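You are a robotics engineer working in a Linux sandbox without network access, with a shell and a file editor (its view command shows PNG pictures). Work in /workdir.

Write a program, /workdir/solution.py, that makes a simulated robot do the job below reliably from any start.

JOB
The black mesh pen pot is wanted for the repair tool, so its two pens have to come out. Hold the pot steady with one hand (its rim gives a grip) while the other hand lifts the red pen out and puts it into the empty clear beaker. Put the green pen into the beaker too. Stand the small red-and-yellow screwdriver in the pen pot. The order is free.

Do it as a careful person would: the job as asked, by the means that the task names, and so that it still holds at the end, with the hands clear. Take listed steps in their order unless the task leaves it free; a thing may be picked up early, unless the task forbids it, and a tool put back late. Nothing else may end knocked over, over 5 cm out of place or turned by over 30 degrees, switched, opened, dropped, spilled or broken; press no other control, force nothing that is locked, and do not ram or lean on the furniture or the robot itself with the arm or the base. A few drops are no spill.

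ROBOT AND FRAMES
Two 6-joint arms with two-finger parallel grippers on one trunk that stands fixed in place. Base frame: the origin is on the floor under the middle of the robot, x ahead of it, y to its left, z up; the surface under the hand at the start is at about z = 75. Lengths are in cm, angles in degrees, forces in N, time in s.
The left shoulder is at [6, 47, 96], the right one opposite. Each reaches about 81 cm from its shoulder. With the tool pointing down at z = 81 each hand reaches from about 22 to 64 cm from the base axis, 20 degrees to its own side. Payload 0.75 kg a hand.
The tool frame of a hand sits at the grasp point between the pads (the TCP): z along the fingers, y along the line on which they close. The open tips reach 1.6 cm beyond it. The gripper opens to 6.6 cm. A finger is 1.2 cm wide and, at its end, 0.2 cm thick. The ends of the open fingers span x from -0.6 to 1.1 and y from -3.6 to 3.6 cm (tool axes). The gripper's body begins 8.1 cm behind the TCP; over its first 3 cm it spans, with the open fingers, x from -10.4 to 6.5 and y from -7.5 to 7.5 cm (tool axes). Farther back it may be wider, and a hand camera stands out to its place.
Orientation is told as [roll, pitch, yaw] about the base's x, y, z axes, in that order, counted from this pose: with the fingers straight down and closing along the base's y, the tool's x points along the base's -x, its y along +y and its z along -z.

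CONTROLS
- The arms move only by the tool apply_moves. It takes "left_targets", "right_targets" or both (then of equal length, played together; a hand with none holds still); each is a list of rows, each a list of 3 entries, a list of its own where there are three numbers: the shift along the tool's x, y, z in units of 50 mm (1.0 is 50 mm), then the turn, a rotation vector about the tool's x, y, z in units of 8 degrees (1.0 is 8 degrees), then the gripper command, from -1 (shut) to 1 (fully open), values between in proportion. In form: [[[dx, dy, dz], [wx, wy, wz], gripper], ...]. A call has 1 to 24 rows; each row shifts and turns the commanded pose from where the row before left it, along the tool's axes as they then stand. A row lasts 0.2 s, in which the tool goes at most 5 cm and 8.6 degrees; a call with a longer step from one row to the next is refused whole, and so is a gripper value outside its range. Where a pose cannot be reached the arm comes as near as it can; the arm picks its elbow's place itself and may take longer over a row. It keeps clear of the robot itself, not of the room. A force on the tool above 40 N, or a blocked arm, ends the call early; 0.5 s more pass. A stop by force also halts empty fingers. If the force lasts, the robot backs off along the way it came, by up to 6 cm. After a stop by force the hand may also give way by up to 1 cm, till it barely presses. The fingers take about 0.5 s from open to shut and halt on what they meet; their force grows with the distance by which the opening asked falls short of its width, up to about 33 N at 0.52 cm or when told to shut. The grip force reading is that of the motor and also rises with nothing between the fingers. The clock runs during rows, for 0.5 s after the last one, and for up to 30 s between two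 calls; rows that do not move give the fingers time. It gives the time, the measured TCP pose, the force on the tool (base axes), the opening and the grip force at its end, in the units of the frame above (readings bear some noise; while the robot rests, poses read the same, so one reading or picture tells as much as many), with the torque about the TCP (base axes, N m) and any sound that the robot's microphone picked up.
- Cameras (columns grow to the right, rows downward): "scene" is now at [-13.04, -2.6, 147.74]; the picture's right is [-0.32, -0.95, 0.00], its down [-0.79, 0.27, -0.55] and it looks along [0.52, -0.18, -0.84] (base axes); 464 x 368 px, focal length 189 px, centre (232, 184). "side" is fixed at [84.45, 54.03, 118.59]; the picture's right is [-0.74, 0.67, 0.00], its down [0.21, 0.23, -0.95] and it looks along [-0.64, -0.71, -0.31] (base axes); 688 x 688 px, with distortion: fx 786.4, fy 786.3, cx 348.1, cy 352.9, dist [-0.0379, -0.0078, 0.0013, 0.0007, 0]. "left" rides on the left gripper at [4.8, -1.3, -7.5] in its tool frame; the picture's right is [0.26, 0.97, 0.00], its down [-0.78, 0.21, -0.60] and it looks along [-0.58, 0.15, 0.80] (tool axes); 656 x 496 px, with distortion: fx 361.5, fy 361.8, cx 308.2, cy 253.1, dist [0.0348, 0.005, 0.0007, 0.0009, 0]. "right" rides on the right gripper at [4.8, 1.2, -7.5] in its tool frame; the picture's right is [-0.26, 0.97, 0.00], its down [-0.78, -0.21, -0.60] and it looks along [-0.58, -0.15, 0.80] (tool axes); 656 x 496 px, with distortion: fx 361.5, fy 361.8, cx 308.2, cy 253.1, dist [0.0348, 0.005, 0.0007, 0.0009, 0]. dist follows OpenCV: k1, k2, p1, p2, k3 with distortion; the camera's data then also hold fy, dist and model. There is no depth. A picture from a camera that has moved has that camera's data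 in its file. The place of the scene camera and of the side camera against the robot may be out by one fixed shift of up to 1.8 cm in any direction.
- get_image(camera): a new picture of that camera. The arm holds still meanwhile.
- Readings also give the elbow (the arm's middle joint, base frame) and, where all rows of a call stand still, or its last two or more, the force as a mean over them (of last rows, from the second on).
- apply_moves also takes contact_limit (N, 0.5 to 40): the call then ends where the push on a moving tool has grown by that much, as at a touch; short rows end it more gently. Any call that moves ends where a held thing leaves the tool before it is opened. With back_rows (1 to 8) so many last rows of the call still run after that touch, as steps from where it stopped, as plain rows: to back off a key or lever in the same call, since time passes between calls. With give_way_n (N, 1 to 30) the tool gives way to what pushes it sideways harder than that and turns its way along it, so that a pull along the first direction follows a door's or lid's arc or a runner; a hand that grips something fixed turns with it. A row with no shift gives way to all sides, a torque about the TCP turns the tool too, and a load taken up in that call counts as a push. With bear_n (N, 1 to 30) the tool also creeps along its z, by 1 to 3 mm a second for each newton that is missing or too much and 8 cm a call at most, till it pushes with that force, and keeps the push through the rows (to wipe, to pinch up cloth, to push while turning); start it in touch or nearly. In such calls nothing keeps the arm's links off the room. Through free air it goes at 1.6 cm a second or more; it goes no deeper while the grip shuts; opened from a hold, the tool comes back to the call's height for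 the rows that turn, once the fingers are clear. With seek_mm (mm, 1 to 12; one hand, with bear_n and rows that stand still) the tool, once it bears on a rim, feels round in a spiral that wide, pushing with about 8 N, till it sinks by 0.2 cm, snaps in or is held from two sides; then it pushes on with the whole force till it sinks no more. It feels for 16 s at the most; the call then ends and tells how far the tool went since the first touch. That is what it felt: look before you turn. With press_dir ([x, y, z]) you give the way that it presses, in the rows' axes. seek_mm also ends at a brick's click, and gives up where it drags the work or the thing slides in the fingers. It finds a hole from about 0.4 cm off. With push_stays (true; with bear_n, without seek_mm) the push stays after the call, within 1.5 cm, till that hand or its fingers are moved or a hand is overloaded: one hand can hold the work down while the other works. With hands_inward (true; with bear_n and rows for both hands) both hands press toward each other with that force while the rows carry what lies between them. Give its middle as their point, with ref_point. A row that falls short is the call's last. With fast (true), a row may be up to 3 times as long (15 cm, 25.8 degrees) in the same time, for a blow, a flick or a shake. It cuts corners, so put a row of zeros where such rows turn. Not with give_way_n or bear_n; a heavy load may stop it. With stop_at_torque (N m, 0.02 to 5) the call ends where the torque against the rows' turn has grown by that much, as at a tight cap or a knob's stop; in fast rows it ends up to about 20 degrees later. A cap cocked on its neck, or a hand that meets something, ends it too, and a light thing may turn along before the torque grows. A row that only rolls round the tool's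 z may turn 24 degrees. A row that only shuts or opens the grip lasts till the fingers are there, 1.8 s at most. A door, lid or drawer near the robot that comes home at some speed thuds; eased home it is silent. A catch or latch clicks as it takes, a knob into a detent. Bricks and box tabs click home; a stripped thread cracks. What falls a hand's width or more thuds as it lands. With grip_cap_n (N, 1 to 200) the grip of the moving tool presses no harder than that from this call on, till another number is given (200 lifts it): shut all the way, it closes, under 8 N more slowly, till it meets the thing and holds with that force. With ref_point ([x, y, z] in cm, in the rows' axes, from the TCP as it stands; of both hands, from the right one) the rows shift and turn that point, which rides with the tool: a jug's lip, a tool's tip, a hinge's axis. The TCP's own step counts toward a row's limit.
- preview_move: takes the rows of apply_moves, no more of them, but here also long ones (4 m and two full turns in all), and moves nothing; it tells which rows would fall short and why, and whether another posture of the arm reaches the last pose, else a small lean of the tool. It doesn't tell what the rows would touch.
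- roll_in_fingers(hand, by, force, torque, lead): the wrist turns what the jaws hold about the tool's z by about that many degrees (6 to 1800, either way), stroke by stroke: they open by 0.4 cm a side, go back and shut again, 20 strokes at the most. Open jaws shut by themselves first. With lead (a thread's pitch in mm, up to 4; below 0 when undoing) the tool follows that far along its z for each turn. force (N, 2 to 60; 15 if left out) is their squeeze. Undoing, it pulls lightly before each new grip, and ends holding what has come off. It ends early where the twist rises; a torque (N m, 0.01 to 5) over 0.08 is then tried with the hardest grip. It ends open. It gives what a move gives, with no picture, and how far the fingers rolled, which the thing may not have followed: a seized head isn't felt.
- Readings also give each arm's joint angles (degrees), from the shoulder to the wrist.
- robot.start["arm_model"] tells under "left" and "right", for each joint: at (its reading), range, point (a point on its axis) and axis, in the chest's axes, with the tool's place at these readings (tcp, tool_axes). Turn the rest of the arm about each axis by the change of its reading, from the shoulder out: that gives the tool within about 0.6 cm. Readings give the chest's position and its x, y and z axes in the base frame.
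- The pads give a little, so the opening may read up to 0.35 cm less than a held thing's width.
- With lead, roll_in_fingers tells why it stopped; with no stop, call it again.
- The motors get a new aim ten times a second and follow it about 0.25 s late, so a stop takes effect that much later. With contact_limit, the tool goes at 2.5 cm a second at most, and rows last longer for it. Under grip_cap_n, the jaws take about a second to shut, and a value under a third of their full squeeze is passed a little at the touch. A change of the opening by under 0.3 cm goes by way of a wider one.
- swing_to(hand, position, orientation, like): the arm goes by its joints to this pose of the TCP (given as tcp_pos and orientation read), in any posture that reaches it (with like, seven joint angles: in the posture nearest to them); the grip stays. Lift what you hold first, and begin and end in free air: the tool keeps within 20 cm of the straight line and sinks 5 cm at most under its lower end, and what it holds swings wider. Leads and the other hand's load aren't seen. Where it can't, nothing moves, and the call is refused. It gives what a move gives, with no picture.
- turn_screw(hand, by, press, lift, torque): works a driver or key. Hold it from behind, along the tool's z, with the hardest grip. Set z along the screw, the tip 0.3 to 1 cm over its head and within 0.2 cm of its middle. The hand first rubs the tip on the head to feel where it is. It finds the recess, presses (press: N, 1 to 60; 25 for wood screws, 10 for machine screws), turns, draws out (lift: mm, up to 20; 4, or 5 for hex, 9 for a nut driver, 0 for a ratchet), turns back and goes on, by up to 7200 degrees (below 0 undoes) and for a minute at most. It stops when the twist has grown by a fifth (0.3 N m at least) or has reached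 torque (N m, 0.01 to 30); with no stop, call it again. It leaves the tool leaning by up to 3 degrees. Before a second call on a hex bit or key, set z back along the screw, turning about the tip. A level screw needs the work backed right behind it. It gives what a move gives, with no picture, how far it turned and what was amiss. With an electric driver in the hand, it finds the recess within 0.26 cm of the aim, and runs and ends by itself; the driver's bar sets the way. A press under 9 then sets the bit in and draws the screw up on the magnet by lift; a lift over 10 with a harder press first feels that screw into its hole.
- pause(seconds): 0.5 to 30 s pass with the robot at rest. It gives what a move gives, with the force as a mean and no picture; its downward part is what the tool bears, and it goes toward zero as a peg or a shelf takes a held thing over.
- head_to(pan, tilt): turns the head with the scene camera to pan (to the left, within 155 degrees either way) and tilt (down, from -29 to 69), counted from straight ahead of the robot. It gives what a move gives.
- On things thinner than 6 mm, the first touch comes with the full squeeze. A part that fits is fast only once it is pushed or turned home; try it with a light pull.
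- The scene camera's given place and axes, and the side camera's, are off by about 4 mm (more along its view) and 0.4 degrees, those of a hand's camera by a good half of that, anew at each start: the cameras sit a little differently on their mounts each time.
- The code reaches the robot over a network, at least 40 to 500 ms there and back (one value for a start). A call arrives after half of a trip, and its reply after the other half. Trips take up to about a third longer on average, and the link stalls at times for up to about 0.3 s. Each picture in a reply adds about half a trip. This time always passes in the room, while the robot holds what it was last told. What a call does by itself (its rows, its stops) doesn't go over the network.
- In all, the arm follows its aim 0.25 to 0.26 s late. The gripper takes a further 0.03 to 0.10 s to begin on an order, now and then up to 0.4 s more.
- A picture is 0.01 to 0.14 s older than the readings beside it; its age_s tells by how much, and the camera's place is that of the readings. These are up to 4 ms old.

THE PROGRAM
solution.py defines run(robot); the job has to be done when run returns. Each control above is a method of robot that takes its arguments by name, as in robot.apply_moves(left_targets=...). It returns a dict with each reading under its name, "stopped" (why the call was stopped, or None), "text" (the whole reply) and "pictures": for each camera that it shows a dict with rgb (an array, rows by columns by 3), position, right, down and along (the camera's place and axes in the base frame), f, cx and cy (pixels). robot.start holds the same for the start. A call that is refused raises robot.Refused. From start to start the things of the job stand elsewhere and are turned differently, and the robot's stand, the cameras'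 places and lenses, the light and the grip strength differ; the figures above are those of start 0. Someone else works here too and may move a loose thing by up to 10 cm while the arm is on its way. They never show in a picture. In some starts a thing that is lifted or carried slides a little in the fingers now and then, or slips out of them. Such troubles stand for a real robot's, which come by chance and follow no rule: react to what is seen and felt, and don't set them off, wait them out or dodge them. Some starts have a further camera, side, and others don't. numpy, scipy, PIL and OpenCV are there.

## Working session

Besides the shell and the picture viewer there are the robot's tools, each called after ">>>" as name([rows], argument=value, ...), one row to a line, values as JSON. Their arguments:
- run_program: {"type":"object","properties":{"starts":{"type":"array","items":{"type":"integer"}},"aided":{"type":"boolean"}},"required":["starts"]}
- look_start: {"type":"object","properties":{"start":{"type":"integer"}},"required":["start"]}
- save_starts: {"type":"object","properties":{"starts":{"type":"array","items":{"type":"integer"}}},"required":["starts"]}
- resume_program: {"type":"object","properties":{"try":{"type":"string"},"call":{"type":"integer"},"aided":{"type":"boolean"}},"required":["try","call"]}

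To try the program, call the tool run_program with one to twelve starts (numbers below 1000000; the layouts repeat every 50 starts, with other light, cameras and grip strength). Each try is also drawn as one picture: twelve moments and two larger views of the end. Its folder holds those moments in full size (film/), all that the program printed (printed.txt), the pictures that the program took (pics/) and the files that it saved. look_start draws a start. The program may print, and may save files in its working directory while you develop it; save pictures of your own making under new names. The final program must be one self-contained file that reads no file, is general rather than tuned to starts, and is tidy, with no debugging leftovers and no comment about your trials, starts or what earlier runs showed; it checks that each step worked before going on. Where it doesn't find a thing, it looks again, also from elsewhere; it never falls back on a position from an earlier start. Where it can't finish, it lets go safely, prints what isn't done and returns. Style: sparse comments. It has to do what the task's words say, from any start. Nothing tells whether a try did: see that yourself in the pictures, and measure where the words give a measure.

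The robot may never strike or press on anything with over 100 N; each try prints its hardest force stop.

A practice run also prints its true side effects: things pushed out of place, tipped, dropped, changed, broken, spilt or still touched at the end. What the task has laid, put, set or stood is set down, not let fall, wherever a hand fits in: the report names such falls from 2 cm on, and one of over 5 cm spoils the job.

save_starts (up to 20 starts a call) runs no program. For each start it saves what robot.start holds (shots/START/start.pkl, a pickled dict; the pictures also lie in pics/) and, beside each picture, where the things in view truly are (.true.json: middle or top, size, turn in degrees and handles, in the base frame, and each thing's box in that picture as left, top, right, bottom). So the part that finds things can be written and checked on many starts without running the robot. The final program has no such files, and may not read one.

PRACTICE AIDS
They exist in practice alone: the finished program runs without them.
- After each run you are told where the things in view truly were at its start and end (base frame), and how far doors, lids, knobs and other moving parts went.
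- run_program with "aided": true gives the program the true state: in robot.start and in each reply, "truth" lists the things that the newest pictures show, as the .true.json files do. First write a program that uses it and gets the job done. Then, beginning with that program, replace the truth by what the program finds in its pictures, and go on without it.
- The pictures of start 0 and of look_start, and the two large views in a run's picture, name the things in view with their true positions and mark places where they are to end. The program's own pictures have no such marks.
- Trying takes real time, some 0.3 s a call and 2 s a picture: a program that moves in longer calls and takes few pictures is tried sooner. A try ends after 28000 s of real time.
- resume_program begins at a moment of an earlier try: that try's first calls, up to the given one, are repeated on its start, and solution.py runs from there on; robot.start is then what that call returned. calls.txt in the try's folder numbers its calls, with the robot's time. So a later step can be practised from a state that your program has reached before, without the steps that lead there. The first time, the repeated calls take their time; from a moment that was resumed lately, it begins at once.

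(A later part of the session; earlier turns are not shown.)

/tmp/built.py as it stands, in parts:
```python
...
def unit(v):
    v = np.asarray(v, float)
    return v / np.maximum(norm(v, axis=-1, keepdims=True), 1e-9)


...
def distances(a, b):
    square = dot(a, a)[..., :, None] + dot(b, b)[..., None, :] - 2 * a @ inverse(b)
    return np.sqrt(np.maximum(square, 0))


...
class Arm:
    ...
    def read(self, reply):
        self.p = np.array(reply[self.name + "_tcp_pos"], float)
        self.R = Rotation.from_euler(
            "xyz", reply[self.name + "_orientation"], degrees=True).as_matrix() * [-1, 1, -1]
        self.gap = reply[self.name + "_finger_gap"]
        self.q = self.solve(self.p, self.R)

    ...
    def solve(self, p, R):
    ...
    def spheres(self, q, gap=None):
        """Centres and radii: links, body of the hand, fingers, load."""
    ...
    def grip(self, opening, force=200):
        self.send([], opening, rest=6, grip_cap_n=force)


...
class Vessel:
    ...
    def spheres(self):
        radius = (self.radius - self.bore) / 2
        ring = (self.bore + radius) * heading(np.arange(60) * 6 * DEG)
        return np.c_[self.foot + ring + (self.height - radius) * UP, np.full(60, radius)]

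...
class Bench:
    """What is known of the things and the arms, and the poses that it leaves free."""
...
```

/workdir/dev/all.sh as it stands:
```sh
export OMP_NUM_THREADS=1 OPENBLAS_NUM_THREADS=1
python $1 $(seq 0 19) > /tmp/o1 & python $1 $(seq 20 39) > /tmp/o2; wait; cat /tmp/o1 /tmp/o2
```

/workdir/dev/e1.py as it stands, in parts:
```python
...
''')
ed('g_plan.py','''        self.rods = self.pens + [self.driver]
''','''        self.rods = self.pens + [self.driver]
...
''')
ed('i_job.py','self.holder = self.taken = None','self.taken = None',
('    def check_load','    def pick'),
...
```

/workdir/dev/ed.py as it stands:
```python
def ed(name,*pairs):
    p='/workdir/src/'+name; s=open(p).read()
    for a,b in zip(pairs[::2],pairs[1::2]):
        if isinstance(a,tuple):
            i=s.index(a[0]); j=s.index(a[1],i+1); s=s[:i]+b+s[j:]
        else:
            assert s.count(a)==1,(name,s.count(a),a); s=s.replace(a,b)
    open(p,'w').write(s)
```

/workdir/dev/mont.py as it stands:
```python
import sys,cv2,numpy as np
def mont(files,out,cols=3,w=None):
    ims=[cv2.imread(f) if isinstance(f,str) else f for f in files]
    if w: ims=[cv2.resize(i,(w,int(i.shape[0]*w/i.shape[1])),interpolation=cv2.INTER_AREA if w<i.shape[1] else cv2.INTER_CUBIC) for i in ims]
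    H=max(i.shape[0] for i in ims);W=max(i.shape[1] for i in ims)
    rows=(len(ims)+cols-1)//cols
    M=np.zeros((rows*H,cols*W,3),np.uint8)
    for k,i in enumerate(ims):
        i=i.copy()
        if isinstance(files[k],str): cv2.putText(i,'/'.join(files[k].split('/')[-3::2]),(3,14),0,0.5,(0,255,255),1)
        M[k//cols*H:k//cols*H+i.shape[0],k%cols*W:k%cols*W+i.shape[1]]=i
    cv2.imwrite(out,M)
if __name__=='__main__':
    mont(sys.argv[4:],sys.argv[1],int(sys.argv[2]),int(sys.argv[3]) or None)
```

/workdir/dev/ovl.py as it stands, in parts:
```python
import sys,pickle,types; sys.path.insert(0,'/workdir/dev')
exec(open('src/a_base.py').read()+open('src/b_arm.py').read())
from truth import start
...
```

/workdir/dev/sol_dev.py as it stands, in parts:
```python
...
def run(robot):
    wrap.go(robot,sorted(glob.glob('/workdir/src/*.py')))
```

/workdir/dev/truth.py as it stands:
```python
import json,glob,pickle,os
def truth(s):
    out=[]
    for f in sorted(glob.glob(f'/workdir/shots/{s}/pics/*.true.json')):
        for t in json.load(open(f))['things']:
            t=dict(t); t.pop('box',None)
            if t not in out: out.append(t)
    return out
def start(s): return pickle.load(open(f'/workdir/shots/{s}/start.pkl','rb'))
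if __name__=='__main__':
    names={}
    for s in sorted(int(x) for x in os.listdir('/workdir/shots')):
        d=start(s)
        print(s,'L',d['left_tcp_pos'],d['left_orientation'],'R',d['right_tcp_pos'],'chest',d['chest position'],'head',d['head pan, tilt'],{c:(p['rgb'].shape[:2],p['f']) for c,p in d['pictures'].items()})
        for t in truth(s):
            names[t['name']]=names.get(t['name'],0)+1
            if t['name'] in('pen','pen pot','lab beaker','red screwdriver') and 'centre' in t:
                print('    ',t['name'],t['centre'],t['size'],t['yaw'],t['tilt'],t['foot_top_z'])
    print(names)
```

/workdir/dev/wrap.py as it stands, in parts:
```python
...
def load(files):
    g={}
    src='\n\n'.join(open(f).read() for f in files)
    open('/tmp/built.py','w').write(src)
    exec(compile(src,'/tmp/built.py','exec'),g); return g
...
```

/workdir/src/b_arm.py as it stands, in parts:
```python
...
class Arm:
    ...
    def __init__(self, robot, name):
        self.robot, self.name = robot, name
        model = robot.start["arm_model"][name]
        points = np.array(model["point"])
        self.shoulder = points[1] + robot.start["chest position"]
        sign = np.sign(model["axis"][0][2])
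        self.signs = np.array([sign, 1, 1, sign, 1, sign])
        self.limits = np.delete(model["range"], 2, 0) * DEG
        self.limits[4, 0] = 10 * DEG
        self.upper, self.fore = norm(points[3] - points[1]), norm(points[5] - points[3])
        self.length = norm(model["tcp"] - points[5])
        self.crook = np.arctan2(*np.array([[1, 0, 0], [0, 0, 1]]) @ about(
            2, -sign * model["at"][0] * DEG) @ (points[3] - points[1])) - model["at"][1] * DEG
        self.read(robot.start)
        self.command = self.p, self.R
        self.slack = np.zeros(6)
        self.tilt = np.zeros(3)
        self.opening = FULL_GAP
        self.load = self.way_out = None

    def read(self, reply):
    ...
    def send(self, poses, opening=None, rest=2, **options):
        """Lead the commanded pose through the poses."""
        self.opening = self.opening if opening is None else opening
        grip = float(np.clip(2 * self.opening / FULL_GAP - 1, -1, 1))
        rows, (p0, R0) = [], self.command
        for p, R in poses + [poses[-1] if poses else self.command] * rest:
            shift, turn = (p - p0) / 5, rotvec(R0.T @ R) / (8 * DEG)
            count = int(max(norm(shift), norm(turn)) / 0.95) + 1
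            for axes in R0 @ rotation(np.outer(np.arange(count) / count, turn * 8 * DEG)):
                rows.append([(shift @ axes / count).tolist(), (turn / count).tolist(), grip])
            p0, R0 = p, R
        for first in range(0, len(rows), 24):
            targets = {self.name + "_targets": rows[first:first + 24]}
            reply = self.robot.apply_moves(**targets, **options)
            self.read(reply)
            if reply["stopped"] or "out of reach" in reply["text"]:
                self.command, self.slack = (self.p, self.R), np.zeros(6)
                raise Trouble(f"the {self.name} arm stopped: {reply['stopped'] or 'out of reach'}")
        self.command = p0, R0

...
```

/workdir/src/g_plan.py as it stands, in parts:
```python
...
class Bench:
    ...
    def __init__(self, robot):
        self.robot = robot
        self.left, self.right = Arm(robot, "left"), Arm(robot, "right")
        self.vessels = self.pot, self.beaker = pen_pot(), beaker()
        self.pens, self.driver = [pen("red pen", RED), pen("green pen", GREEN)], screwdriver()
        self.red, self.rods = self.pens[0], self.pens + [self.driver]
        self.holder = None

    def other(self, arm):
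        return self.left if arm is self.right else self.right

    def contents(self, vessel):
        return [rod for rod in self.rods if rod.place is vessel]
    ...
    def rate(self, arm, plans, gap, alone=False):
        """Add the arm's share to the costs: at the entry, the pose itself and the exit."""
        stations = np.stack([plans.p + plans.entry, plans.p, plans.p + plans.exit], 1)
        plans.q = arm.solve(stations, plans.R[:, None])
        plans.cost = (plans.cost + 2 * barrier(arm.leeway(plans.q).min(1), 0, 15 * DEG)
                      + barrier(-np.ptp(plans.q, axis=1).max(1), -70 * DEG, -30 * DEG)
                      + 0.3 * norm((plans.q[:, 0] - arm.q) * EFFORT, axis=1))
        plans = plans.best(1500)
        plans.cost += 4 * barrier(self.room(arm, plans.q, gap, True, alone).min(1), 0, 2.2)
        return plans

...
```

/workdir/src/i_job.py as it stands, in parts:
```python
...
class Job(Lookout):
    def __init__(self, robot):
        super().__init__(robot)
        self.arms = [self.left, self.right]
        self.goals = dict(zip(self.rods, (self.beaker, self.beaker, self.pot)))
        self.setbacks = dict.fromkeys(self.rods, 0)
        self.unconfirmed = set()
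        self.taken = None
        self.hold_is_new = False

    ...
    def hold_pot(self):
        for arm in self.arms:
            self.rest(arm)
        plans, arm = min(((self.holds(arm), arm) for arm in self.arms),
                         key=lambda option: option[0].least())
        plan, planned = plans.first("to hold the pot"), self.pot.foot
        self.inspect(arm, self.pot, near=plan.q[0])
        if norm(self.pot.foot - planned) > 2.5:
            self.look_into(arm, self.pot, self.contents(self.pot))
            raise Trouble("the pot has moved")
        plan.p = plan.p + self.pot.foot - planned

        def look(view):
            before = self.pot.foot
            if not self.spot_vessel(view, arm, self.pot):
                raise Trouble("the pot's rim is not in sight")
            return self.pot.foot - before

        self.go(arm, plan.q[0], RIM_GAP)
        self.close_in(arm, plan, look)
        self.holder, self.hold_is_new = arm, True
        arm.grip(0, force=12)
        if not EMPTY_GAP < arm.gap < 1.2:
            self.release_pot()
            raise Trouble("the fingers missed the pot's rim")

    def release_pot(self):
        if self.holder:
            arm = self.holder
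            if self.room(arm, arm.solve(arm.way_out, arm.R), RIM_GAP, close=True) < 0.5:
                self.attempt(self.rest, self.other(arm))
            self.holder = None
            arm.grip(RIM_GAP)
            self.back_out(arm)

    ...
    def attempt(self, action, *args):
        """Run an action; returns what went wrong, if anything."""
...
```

```bash
cd /workdir/dev; cat > tcol.py <<'E'
from data import *
g=wrap.load(sorted(glob.glob('/workdir/src/[a-g]_*.py'))); globals().update(g)
import pickle
st,log=pickle.load(open('/workdir/runs/023_start38/log.pkl','rb'))
B=Bench(types.SimpleNamespace(start=st))
for a in (B.left,B.right): a.read(log[106][2])
L,R=B.left,B.right
c2,r2=R.spheres(R.q)
d=unit(np.array([25.1,1.98,90.25])-L.p)
for t in np.arange(0,12.1,1):
    q=L.solve(L.p+t*d,L.R); c,r=L.spheres(q)
    D=distances(c,c2)-r[:,None]-r2; i,j=np.unravel_index(D.argmin(),D.shape)
    print(t,(L.p+t*d).round(1),D.min().round(2),i-11,j-11,c[i].round(1),c2[j].round(1))
E
python tcol.py
```

```text
0.0 [25.   2.9 86.7] 1.37 30 25 [24.8  3.9 88.1] [28.4  5.3 89.2]
1.0 [25.   2.6 87.7] 1.28 30 25 [24.8  3.6 89. ] [28.4  5.3 89.2]
2.0 [25.1  2.4 88.6] 1.34 29 25 [25.6  2.8 89. ] [28.4  5.3 89.2]
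3.0 [25.1  2.1 89.6] 1.35 28 27 [26.3  2.2 89.3] [30.1  3.6 89.7]
4.0 [25.1  1.9 90.6] 0.87 28 15 [26.4  2.  90.2] [28.5 -0.4 91.7]
5.0 [25.1  1.7 91.5] 0.41 28 15 [26.4  1.7 91.2] [28.5 -0.4 91.7]
6.0 [25.2  1.4 92.5] 0.23 28 15 [26.4  1.5 92.2] [28.5 -0.4 91.7]
7.0 [25.2  1.2 93.5] 0.33 20 15 [25.8  0.4 92.7] [28.5 -0.4 91.7]
8.0 [25.2  0.9 94.5] 0.72 20 15 [25.8  0.1 93.6] [28.5 -0.4 91.7]
9.0 [25.3  0.7 95.4] 1.32 20 15 [25.9 -0.1 94.6] [28.5 -0.4 91.7]
10.0 [25.3  0.4 96.4] 2.06 20 15 [25.9 -0.4 95.6] [28.5 -0.4 91.7]
11.0 [25.3  0.2 97.4] 2.88 20 15 [25.9 -0.6 96.6] [28.5 -0.4 91.7]
12.0 [25.4 -0.1 98.3] 3.76 20 15 [26.  -0.9 97.5] [28.5 -0.4 91.7]
```

```bash
cd /workdir/dev; python - <<'E'
from ed import ed
ed('g_plan.py','''        """Add the arm's share to the costs: at the entry, the pose itself and the exit."""
        stations = np.stack([plans.p + plans.entry, plans.p, plans.p + plans.exit], 1)
        plans.q = arm.solve(stations, plans.R[:, None])
''','''        """Add the arm's share to the costs: at the entry, the pose itself and along the exit."""
        stations = [plans.entry] + [share * plans.exit for share in np.linspace(0, 1, 5)]
        plans.q = arm.solve(plans.p[:, None] + np.stack(stations, 1), plans.R[:, None])
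''')
ed('b_arm.py','''                self.command, self.slack = (self.p, self.R), np.zeros(6)
''','''                for arm in (self, self.other):
                    arm.read(reply)
                    arm.command, arm.slack = (arm.p, arm.R), np.zeros(6)
''','''        self.load = self.way_out = None
''','''        self.other = self.load = self.way_out = None
''')
import re,glob
for f in glob.glob('/workdir/src/*.py'):
    s=open(f).read(); t=re.sub(r'self\.other\((\w+)\)',r'\1.other',s)
    if t!=s: open(f,'w').write(t)
ed('g_plan.py','''    def other(self, arm):
        return self.left if arm is self.right else self.right

''','','''        self.vessels = self.pot''','''        self.left.other, self.right.other = self.right, self.left
        self.vessels = self.pot''')
E
grep -n "other(" ../src/*.py *.py | head; grep -n "q\[2\]\|q\[:, 2\]" ../src/*.py tplan.py; python - <<'E'
import pickle,glob,numpy as np
# does a slip stop also reset the other arm?
for d in sorted(glob.glob('/workdir/runs/02[0-3]*')):
    st,log=pickle.load(open(d+'/log.pkl','rb'))
    for i,(n,k,o) in enumerate(log):
        if o and o.get('stopped'): print(d[-12:],i+1,o['stopped'][:200])
E
```

```text
e1.py:25:            self.rest(self.other(arm), may_displace=False)
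tplan.py:37:                h,H=min(((B.holds(a),a) for a in(Rr,L)),key=lambda e:e[0].least()); h=h.first('hold'); W=B.other(H)
../src/b_arm.py:74:        wrist = elbow + self.fore * heading(q[0], q[1] + q[2])
../src/b_arm.py:75:        R = about(2, q[0]) @ about(1, q[1] + q[2]) @ about(2, q[3])
../src/b_arm.py:151:            stretched = min(q[2], goal[2]) - self.crook < 32 * DEG
tplan.py:21:    r.foot,r.axis=pl.R.T@(r.foot-pl.p),pl.R.T@r.axis; r.place=a; a.load=r; setq(a,pl.q[2]); a.gap=1
tplan.py:23:    r.foot,r.axis=pl.p+pl.R@r.foot,pl.R@r.axis; r.place=v; a.load=None; setq(a,pl.q[2])
/021_start22 204 stopped in row 12 (right hand): the held thing left the tool; the commanded pose is now the measured one
/021_start22 235 stopped in row 8 (right hand): the held thing left the tool; the commanded pose is now the measured one
s/023_start1 60 stopped in row 13 (left hand): the held thing left the tool; the commanded pose is now the measured one
/023_start38 109 stopped in row 10 (left hand): the force on the tool passed its limit at 40 N (the readings are from after the stop) (hand on the other arm); the commanded pose is now the measured one
/023_start38 111 stopped in row 14 (left hand): the held thing left the tool; the commanded pose is now the measured one
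```

```bash
cd /workdir/dev; sed -i 's/B.other(H)/H.other/; s/pl.q\[2\]/pl.q[-1]/g; s/(e\[1\].name\[0\]==.g.))/2*(e[1].name[0]=="g"))/' tplan.py; python - <<'E'
from ed import ed
ed('i_job.py','''        arm.grip(0, force=12)
''','''        self.held_at = arm.p, arm.R
        arm.grip(0, force=12)
''','''            self.holder = None
            arm.grip(RIM_GAP)
''','''            if arm.p[2] > self.held_at[0][2] + 0.6:
                self.attempt(arm.creep, *self.held_at)
            self.holder = None
            arm.grip(RIM_GAP)
''','''        self.taken = None
''','''        self.taken = self.held_at = None
''')
E
grep -n "2\*(e" tplan.py | cut -c1-50; time T=1 sh all.sh tplan.py
```

```text
40:                pl,r=min(((B.transfers(W,r,B.be
 0 [23. -2.] az 169 Hr 4.1 sl44| r 8.0 sl28 pv8 rm1.9 P0.6 | g 3.7 sl24 pv10 rm2.1 P2.7 | SD 63 P0.8 t25
 1 [29.  2.] az  71 Hr 4.0 sl45| r 6.1 sl17 pv15 rm1.8 P0.6 | g 3.3 sl18 pv15 rm2.1 P2.8 | SD 63 P0.9 t23
 2 [27. -8.] az 139 Hr 4.1 sl43| r 8.5 sl9 pv30 rm1.3 P0.6 | g 3.8 sl20 pv13 rm1.9 P2.9 | SD -66 P1.1 t21
 3 [ 25. -11.] az 117 Hr 4.7 sl41| r 8.3 sl27 pv15 rm1.9 P0.7 | g 4.4 sl29 pv11 rm3.4 P2.8 | SD 63 P0.9 t20
 4 [27. -6.] az -82 Hl 9.1 sl58| g 6.4 sl18 pv16 rm3.6 LETGO P1.1 |Hl 11.9 sl50| r 6.6 sl21 pv12 rm1.9 P6.2 | SD 64 P0.9 t29
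 5 [ 30. -10.] az  17 Hl 7.4 sl38| r 7.5 sl33 pv28 rm2.1 P0.8 | g 7.7 sl24 pv20 rm1.8 P4.7 | SD -65 P0.9 t17
 6 [ 28. -16.] az  72 Hr 5.0 sl42| r 7.7 sl35 pv-1 rm3.8 P0.6 | g 4.2 sl30 pv8 rm3.5 P2.7 | SD 63 P0.8 t19
 7 [ 28. -14.] az -69 Hl 9.2 sl51| r 8.8 sl18 pv16 rm2.0 P1.5 | g 4.8 sl17 pv17 rm2.3 P5.2 | SD 64 P0.9 t19
 8 [24. -5.] az -61 Hl 5.4 sl39| r 7.5 sl30 pv21 rm2.6 P0.8 | g 5.0 sl19 pv14 rm1.6 P4.6 | SD 64 P0.9 t20
 9 [30. -1.] az 154 Hr 4.3 sl45| r 7.7 sl31 pv13 rm3.2 P0.6 | g 3.4 sl24 pv9 rm2.8 P2.8 | SD 64 P0.9 t24
10 [26. -4.] az  64 Hr 4.0 sl43| r 6.9 sl24 pv9 rm2.5 P0.5 | g 3.5 sl25 pv7 rm2.9 P2.8 | SD -64 P0.9 t22
11 [25.  3.] az 118 Hr 4.6 sl43| r 7.4 sl20 pv24 rm1.7 P0.6 | g 5.1 sl25 pv14 rm3.1 P2.8 | SD 63 P0.9 t21
12 [27. -9.] az 135 Hr 4.2 sl48| r 7.3 sl13 pv28 rm2.5 P0.6 | g 3.7 sl20 pv13 rm2.7 P2.5 | SD 63 P0.8 t21
13 [30.  6.] az -90 Hl 7.9 sl59| r 7.6 sl12 pv22 rm2.9 P2.7 | g 5.7 sl14 pv19 rm1.8 P6.2 | SD 63 P1.0 t15
14 [ 27. -17.] az -29 Hl 4.8 sl49| r 7.2 sl20 pv14 rm2.1 P0.8 | g 4.2 sl21 pv12 rm1.9 P3.8 | SD -66 P1.1 t20
15 [25.  2.] az-105 Hl 5.5 sl54| r 7.0 sl32 pv24 rm2.3 P1.0 | g 6.0 sl28 pv16 rm2.9 P4.3 | SD -64 P1.0 t18
16 [ 26. -11.] az 157 Hr 4.3 sl43| r 6.8 sl28 pv17 rm3.0 P0.7 | g 3.8 sl20 pv13 rm2.0 P2.9 | SD 63 P0.9 t18
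17 [ 27. -15.] az-160 Hr 12.7 sl40| r 12.3 sl51 pv-48 rm1.5 P0.6 | g 9.8 sl52 pv44 rm2.6 P2.9 | SD -67 P1.3 t15
18 [27. -9.] az-169 Hr 6.9 sl45| r 7.9 sl32 pv23 rm3.4 P0.7 | g 5.8 sl21 pv14 rm2.5 P3.1 | SD 64 P0.9 t17
19 [32. -5.] az  78 Hr 4.1 sl47| r 8.7 sl19 pv16 rm2.2 P0.6 | g 3.5 sl16 pv19 rm2.5 P2.7 | SD 64 P0.9 t16
20 [ 28. -18.] az -67 Hl 6.6 sl56| r 7.1 sl17 pv18 rm3.0 P1.1 | g 3.9 sl11 pv22 rm2.0 LETGO P3.1 | SD 63 P0.9 t23
21 [32.  3.] az -59 Hl 6.9 sl56| r 8.9 sl27 pv30 rm2.1 P1.1 | g 6.4 sl11 pv23 rm1.5 P5.8 | SD 63 P0.9 t16
22 [35. -3.] az -64 Hr 14.9 sl58| g 13.1 sl58 pv-84 rm1.5 P1.5 |Hl 35.5 sl38| r 12.2 sl23 pv9 rm2.3 LETGO !!! no free pose place t30
23 [ 27. -14.] az -12 Hl 10.4 sl51| r 8.4 sl23 pv24 rm1.6 P2.7 | g 7.7 sl13 pv26 rm2.0 LETGO P5.8 | SD -65 P0.9 t15
24 [25. -8.] az -52 Hl 5.7 sl38| r 7.3 sl23 pv21 rm0.9 P0.9 | g 4.3 sl24 pv9 rm2.3 P3.9 | SD -65 P1.0 t22
25 [ 24. -14.] az  46 Hr 6.3 sl41| g 5.8 sl29 pv22 rm2.6 P0.7 | r 5.7 sl25 pv8 rm1.7 P2.7 | SD 63 P0.9 t20
26 [ 32. -14.] az  97 Hr 4.1 sl44| r 7.2 sl34 pv18 rm3.6 P0.6 | g 3.8 sl24 pv11 rm3.1 P2.9 | SD -67 P1.0 t18
27 [ 31. -14.] az 102 Hr 4.2 sl43| r 8.5 sl26 pv19 rm2.7 P0.7 | g 4.2 sl25 pv12 rm3.6 P2.6 | SD -67 P1.1 t18
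28 [ 36. -16.] az-112 Hr 13.8 sl44| r 12.7 sl61 pv-78 rm2.4 P1.6 |Hl 10.4 sl54| g 5.6 sl15 pv20 rm1.9 LETGO P4.8 | SD -65 P0.9 t27
29 [26. -6.] az  -6 Hl 5.3 sl38| r 7.3 sl29 pv18 rm2.2 P0.6 | g 3.4 sl21 pv13 rm2.4 P2.7 | SD -67 P1.1 t23
30 [26. -4.] az-123 Hl 6.0 sl45| r 8.7 sl37 pv12 rm3.6 P1.2 | g 4.3 sl20 pv13 rm2.2 LETGO P3.2 | SD -67 P1.2 t22
31 [ 27. -13.] az 160 Hr 4.9 sl47| r 7.7 sl34 pv12 rm3.1 P0.8 | g 4.0 sl24 pv9 rm3.1 P2.9 | SD 63 P0.8 t19
32 [32.  5.] az -11 Hr 8.2 sl58| g 8.8 sl20 pv30 rm1.4 P0.8 | r 5.8 sl12 pv23 rm2.1 P2.9 | SD 64 P0.9 t23
33 [32. -7.] az-111 Hl 11.4 sl59| r 8.8 sl22 pv26 rm2.2 P1.6 | g 5.4 sl24 pv12 rm1.8 LETGO P3.8 | SD -63 P0.9 t17
34 [28. -3.] az   6 Hr 9.8 sl46| g 9.5 sl38 pv24 rm3.1 P0.7 | r 8.6 sl59 pv-42 rm2.0 P2.8 | SD 64 P0.9 t24
35 [ 28. -10.] az-132 Hl 9.7 sl55| g 7.4 sl17 pv16 rm2.1 LETGO P0.8 |Hl 14.1 sl58| r 6.2 sl18 pv17 rm1.8 P5.3 | SD 64 P0.9 t25
36 [ 24. -16.] az-163 Hl 11.2 sl57| r 9.0 sl24 pv22 rm2.3 P1.7 | g 4.1 sl18 pv15 rm3.1 LETGO P3.2 | SD 64 P0.9 t17
37 [29. -3.] az-101 Hl 10.2 sl54| r 7.4 sl24 pv29 rm2.8 P1.1 | g 4.7 sl18 pv17 rm3.0 LETGO P3.9 | SD 63 P0.9 t18
38 [25.  6.] az -91 Hr 15.1 sl59| r 12.4 sl52 pv-55 rm0.9 P0.8 | g 9.7 sl51 pv-54 rm0.8 P3.0 | SD 64 P0.9 t18
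39 [ 31. -18.] az -10 Hl 7.2 sl57| r 6.6 sl30 pv24 rm3.0 P1.4 | g 5.1 sl10 pv26 rm1.9 LETGO P4.5 | SD -67 P1.2 t12
real	6m59.051s
user	12m16.725s
sys	1m15.882s
```

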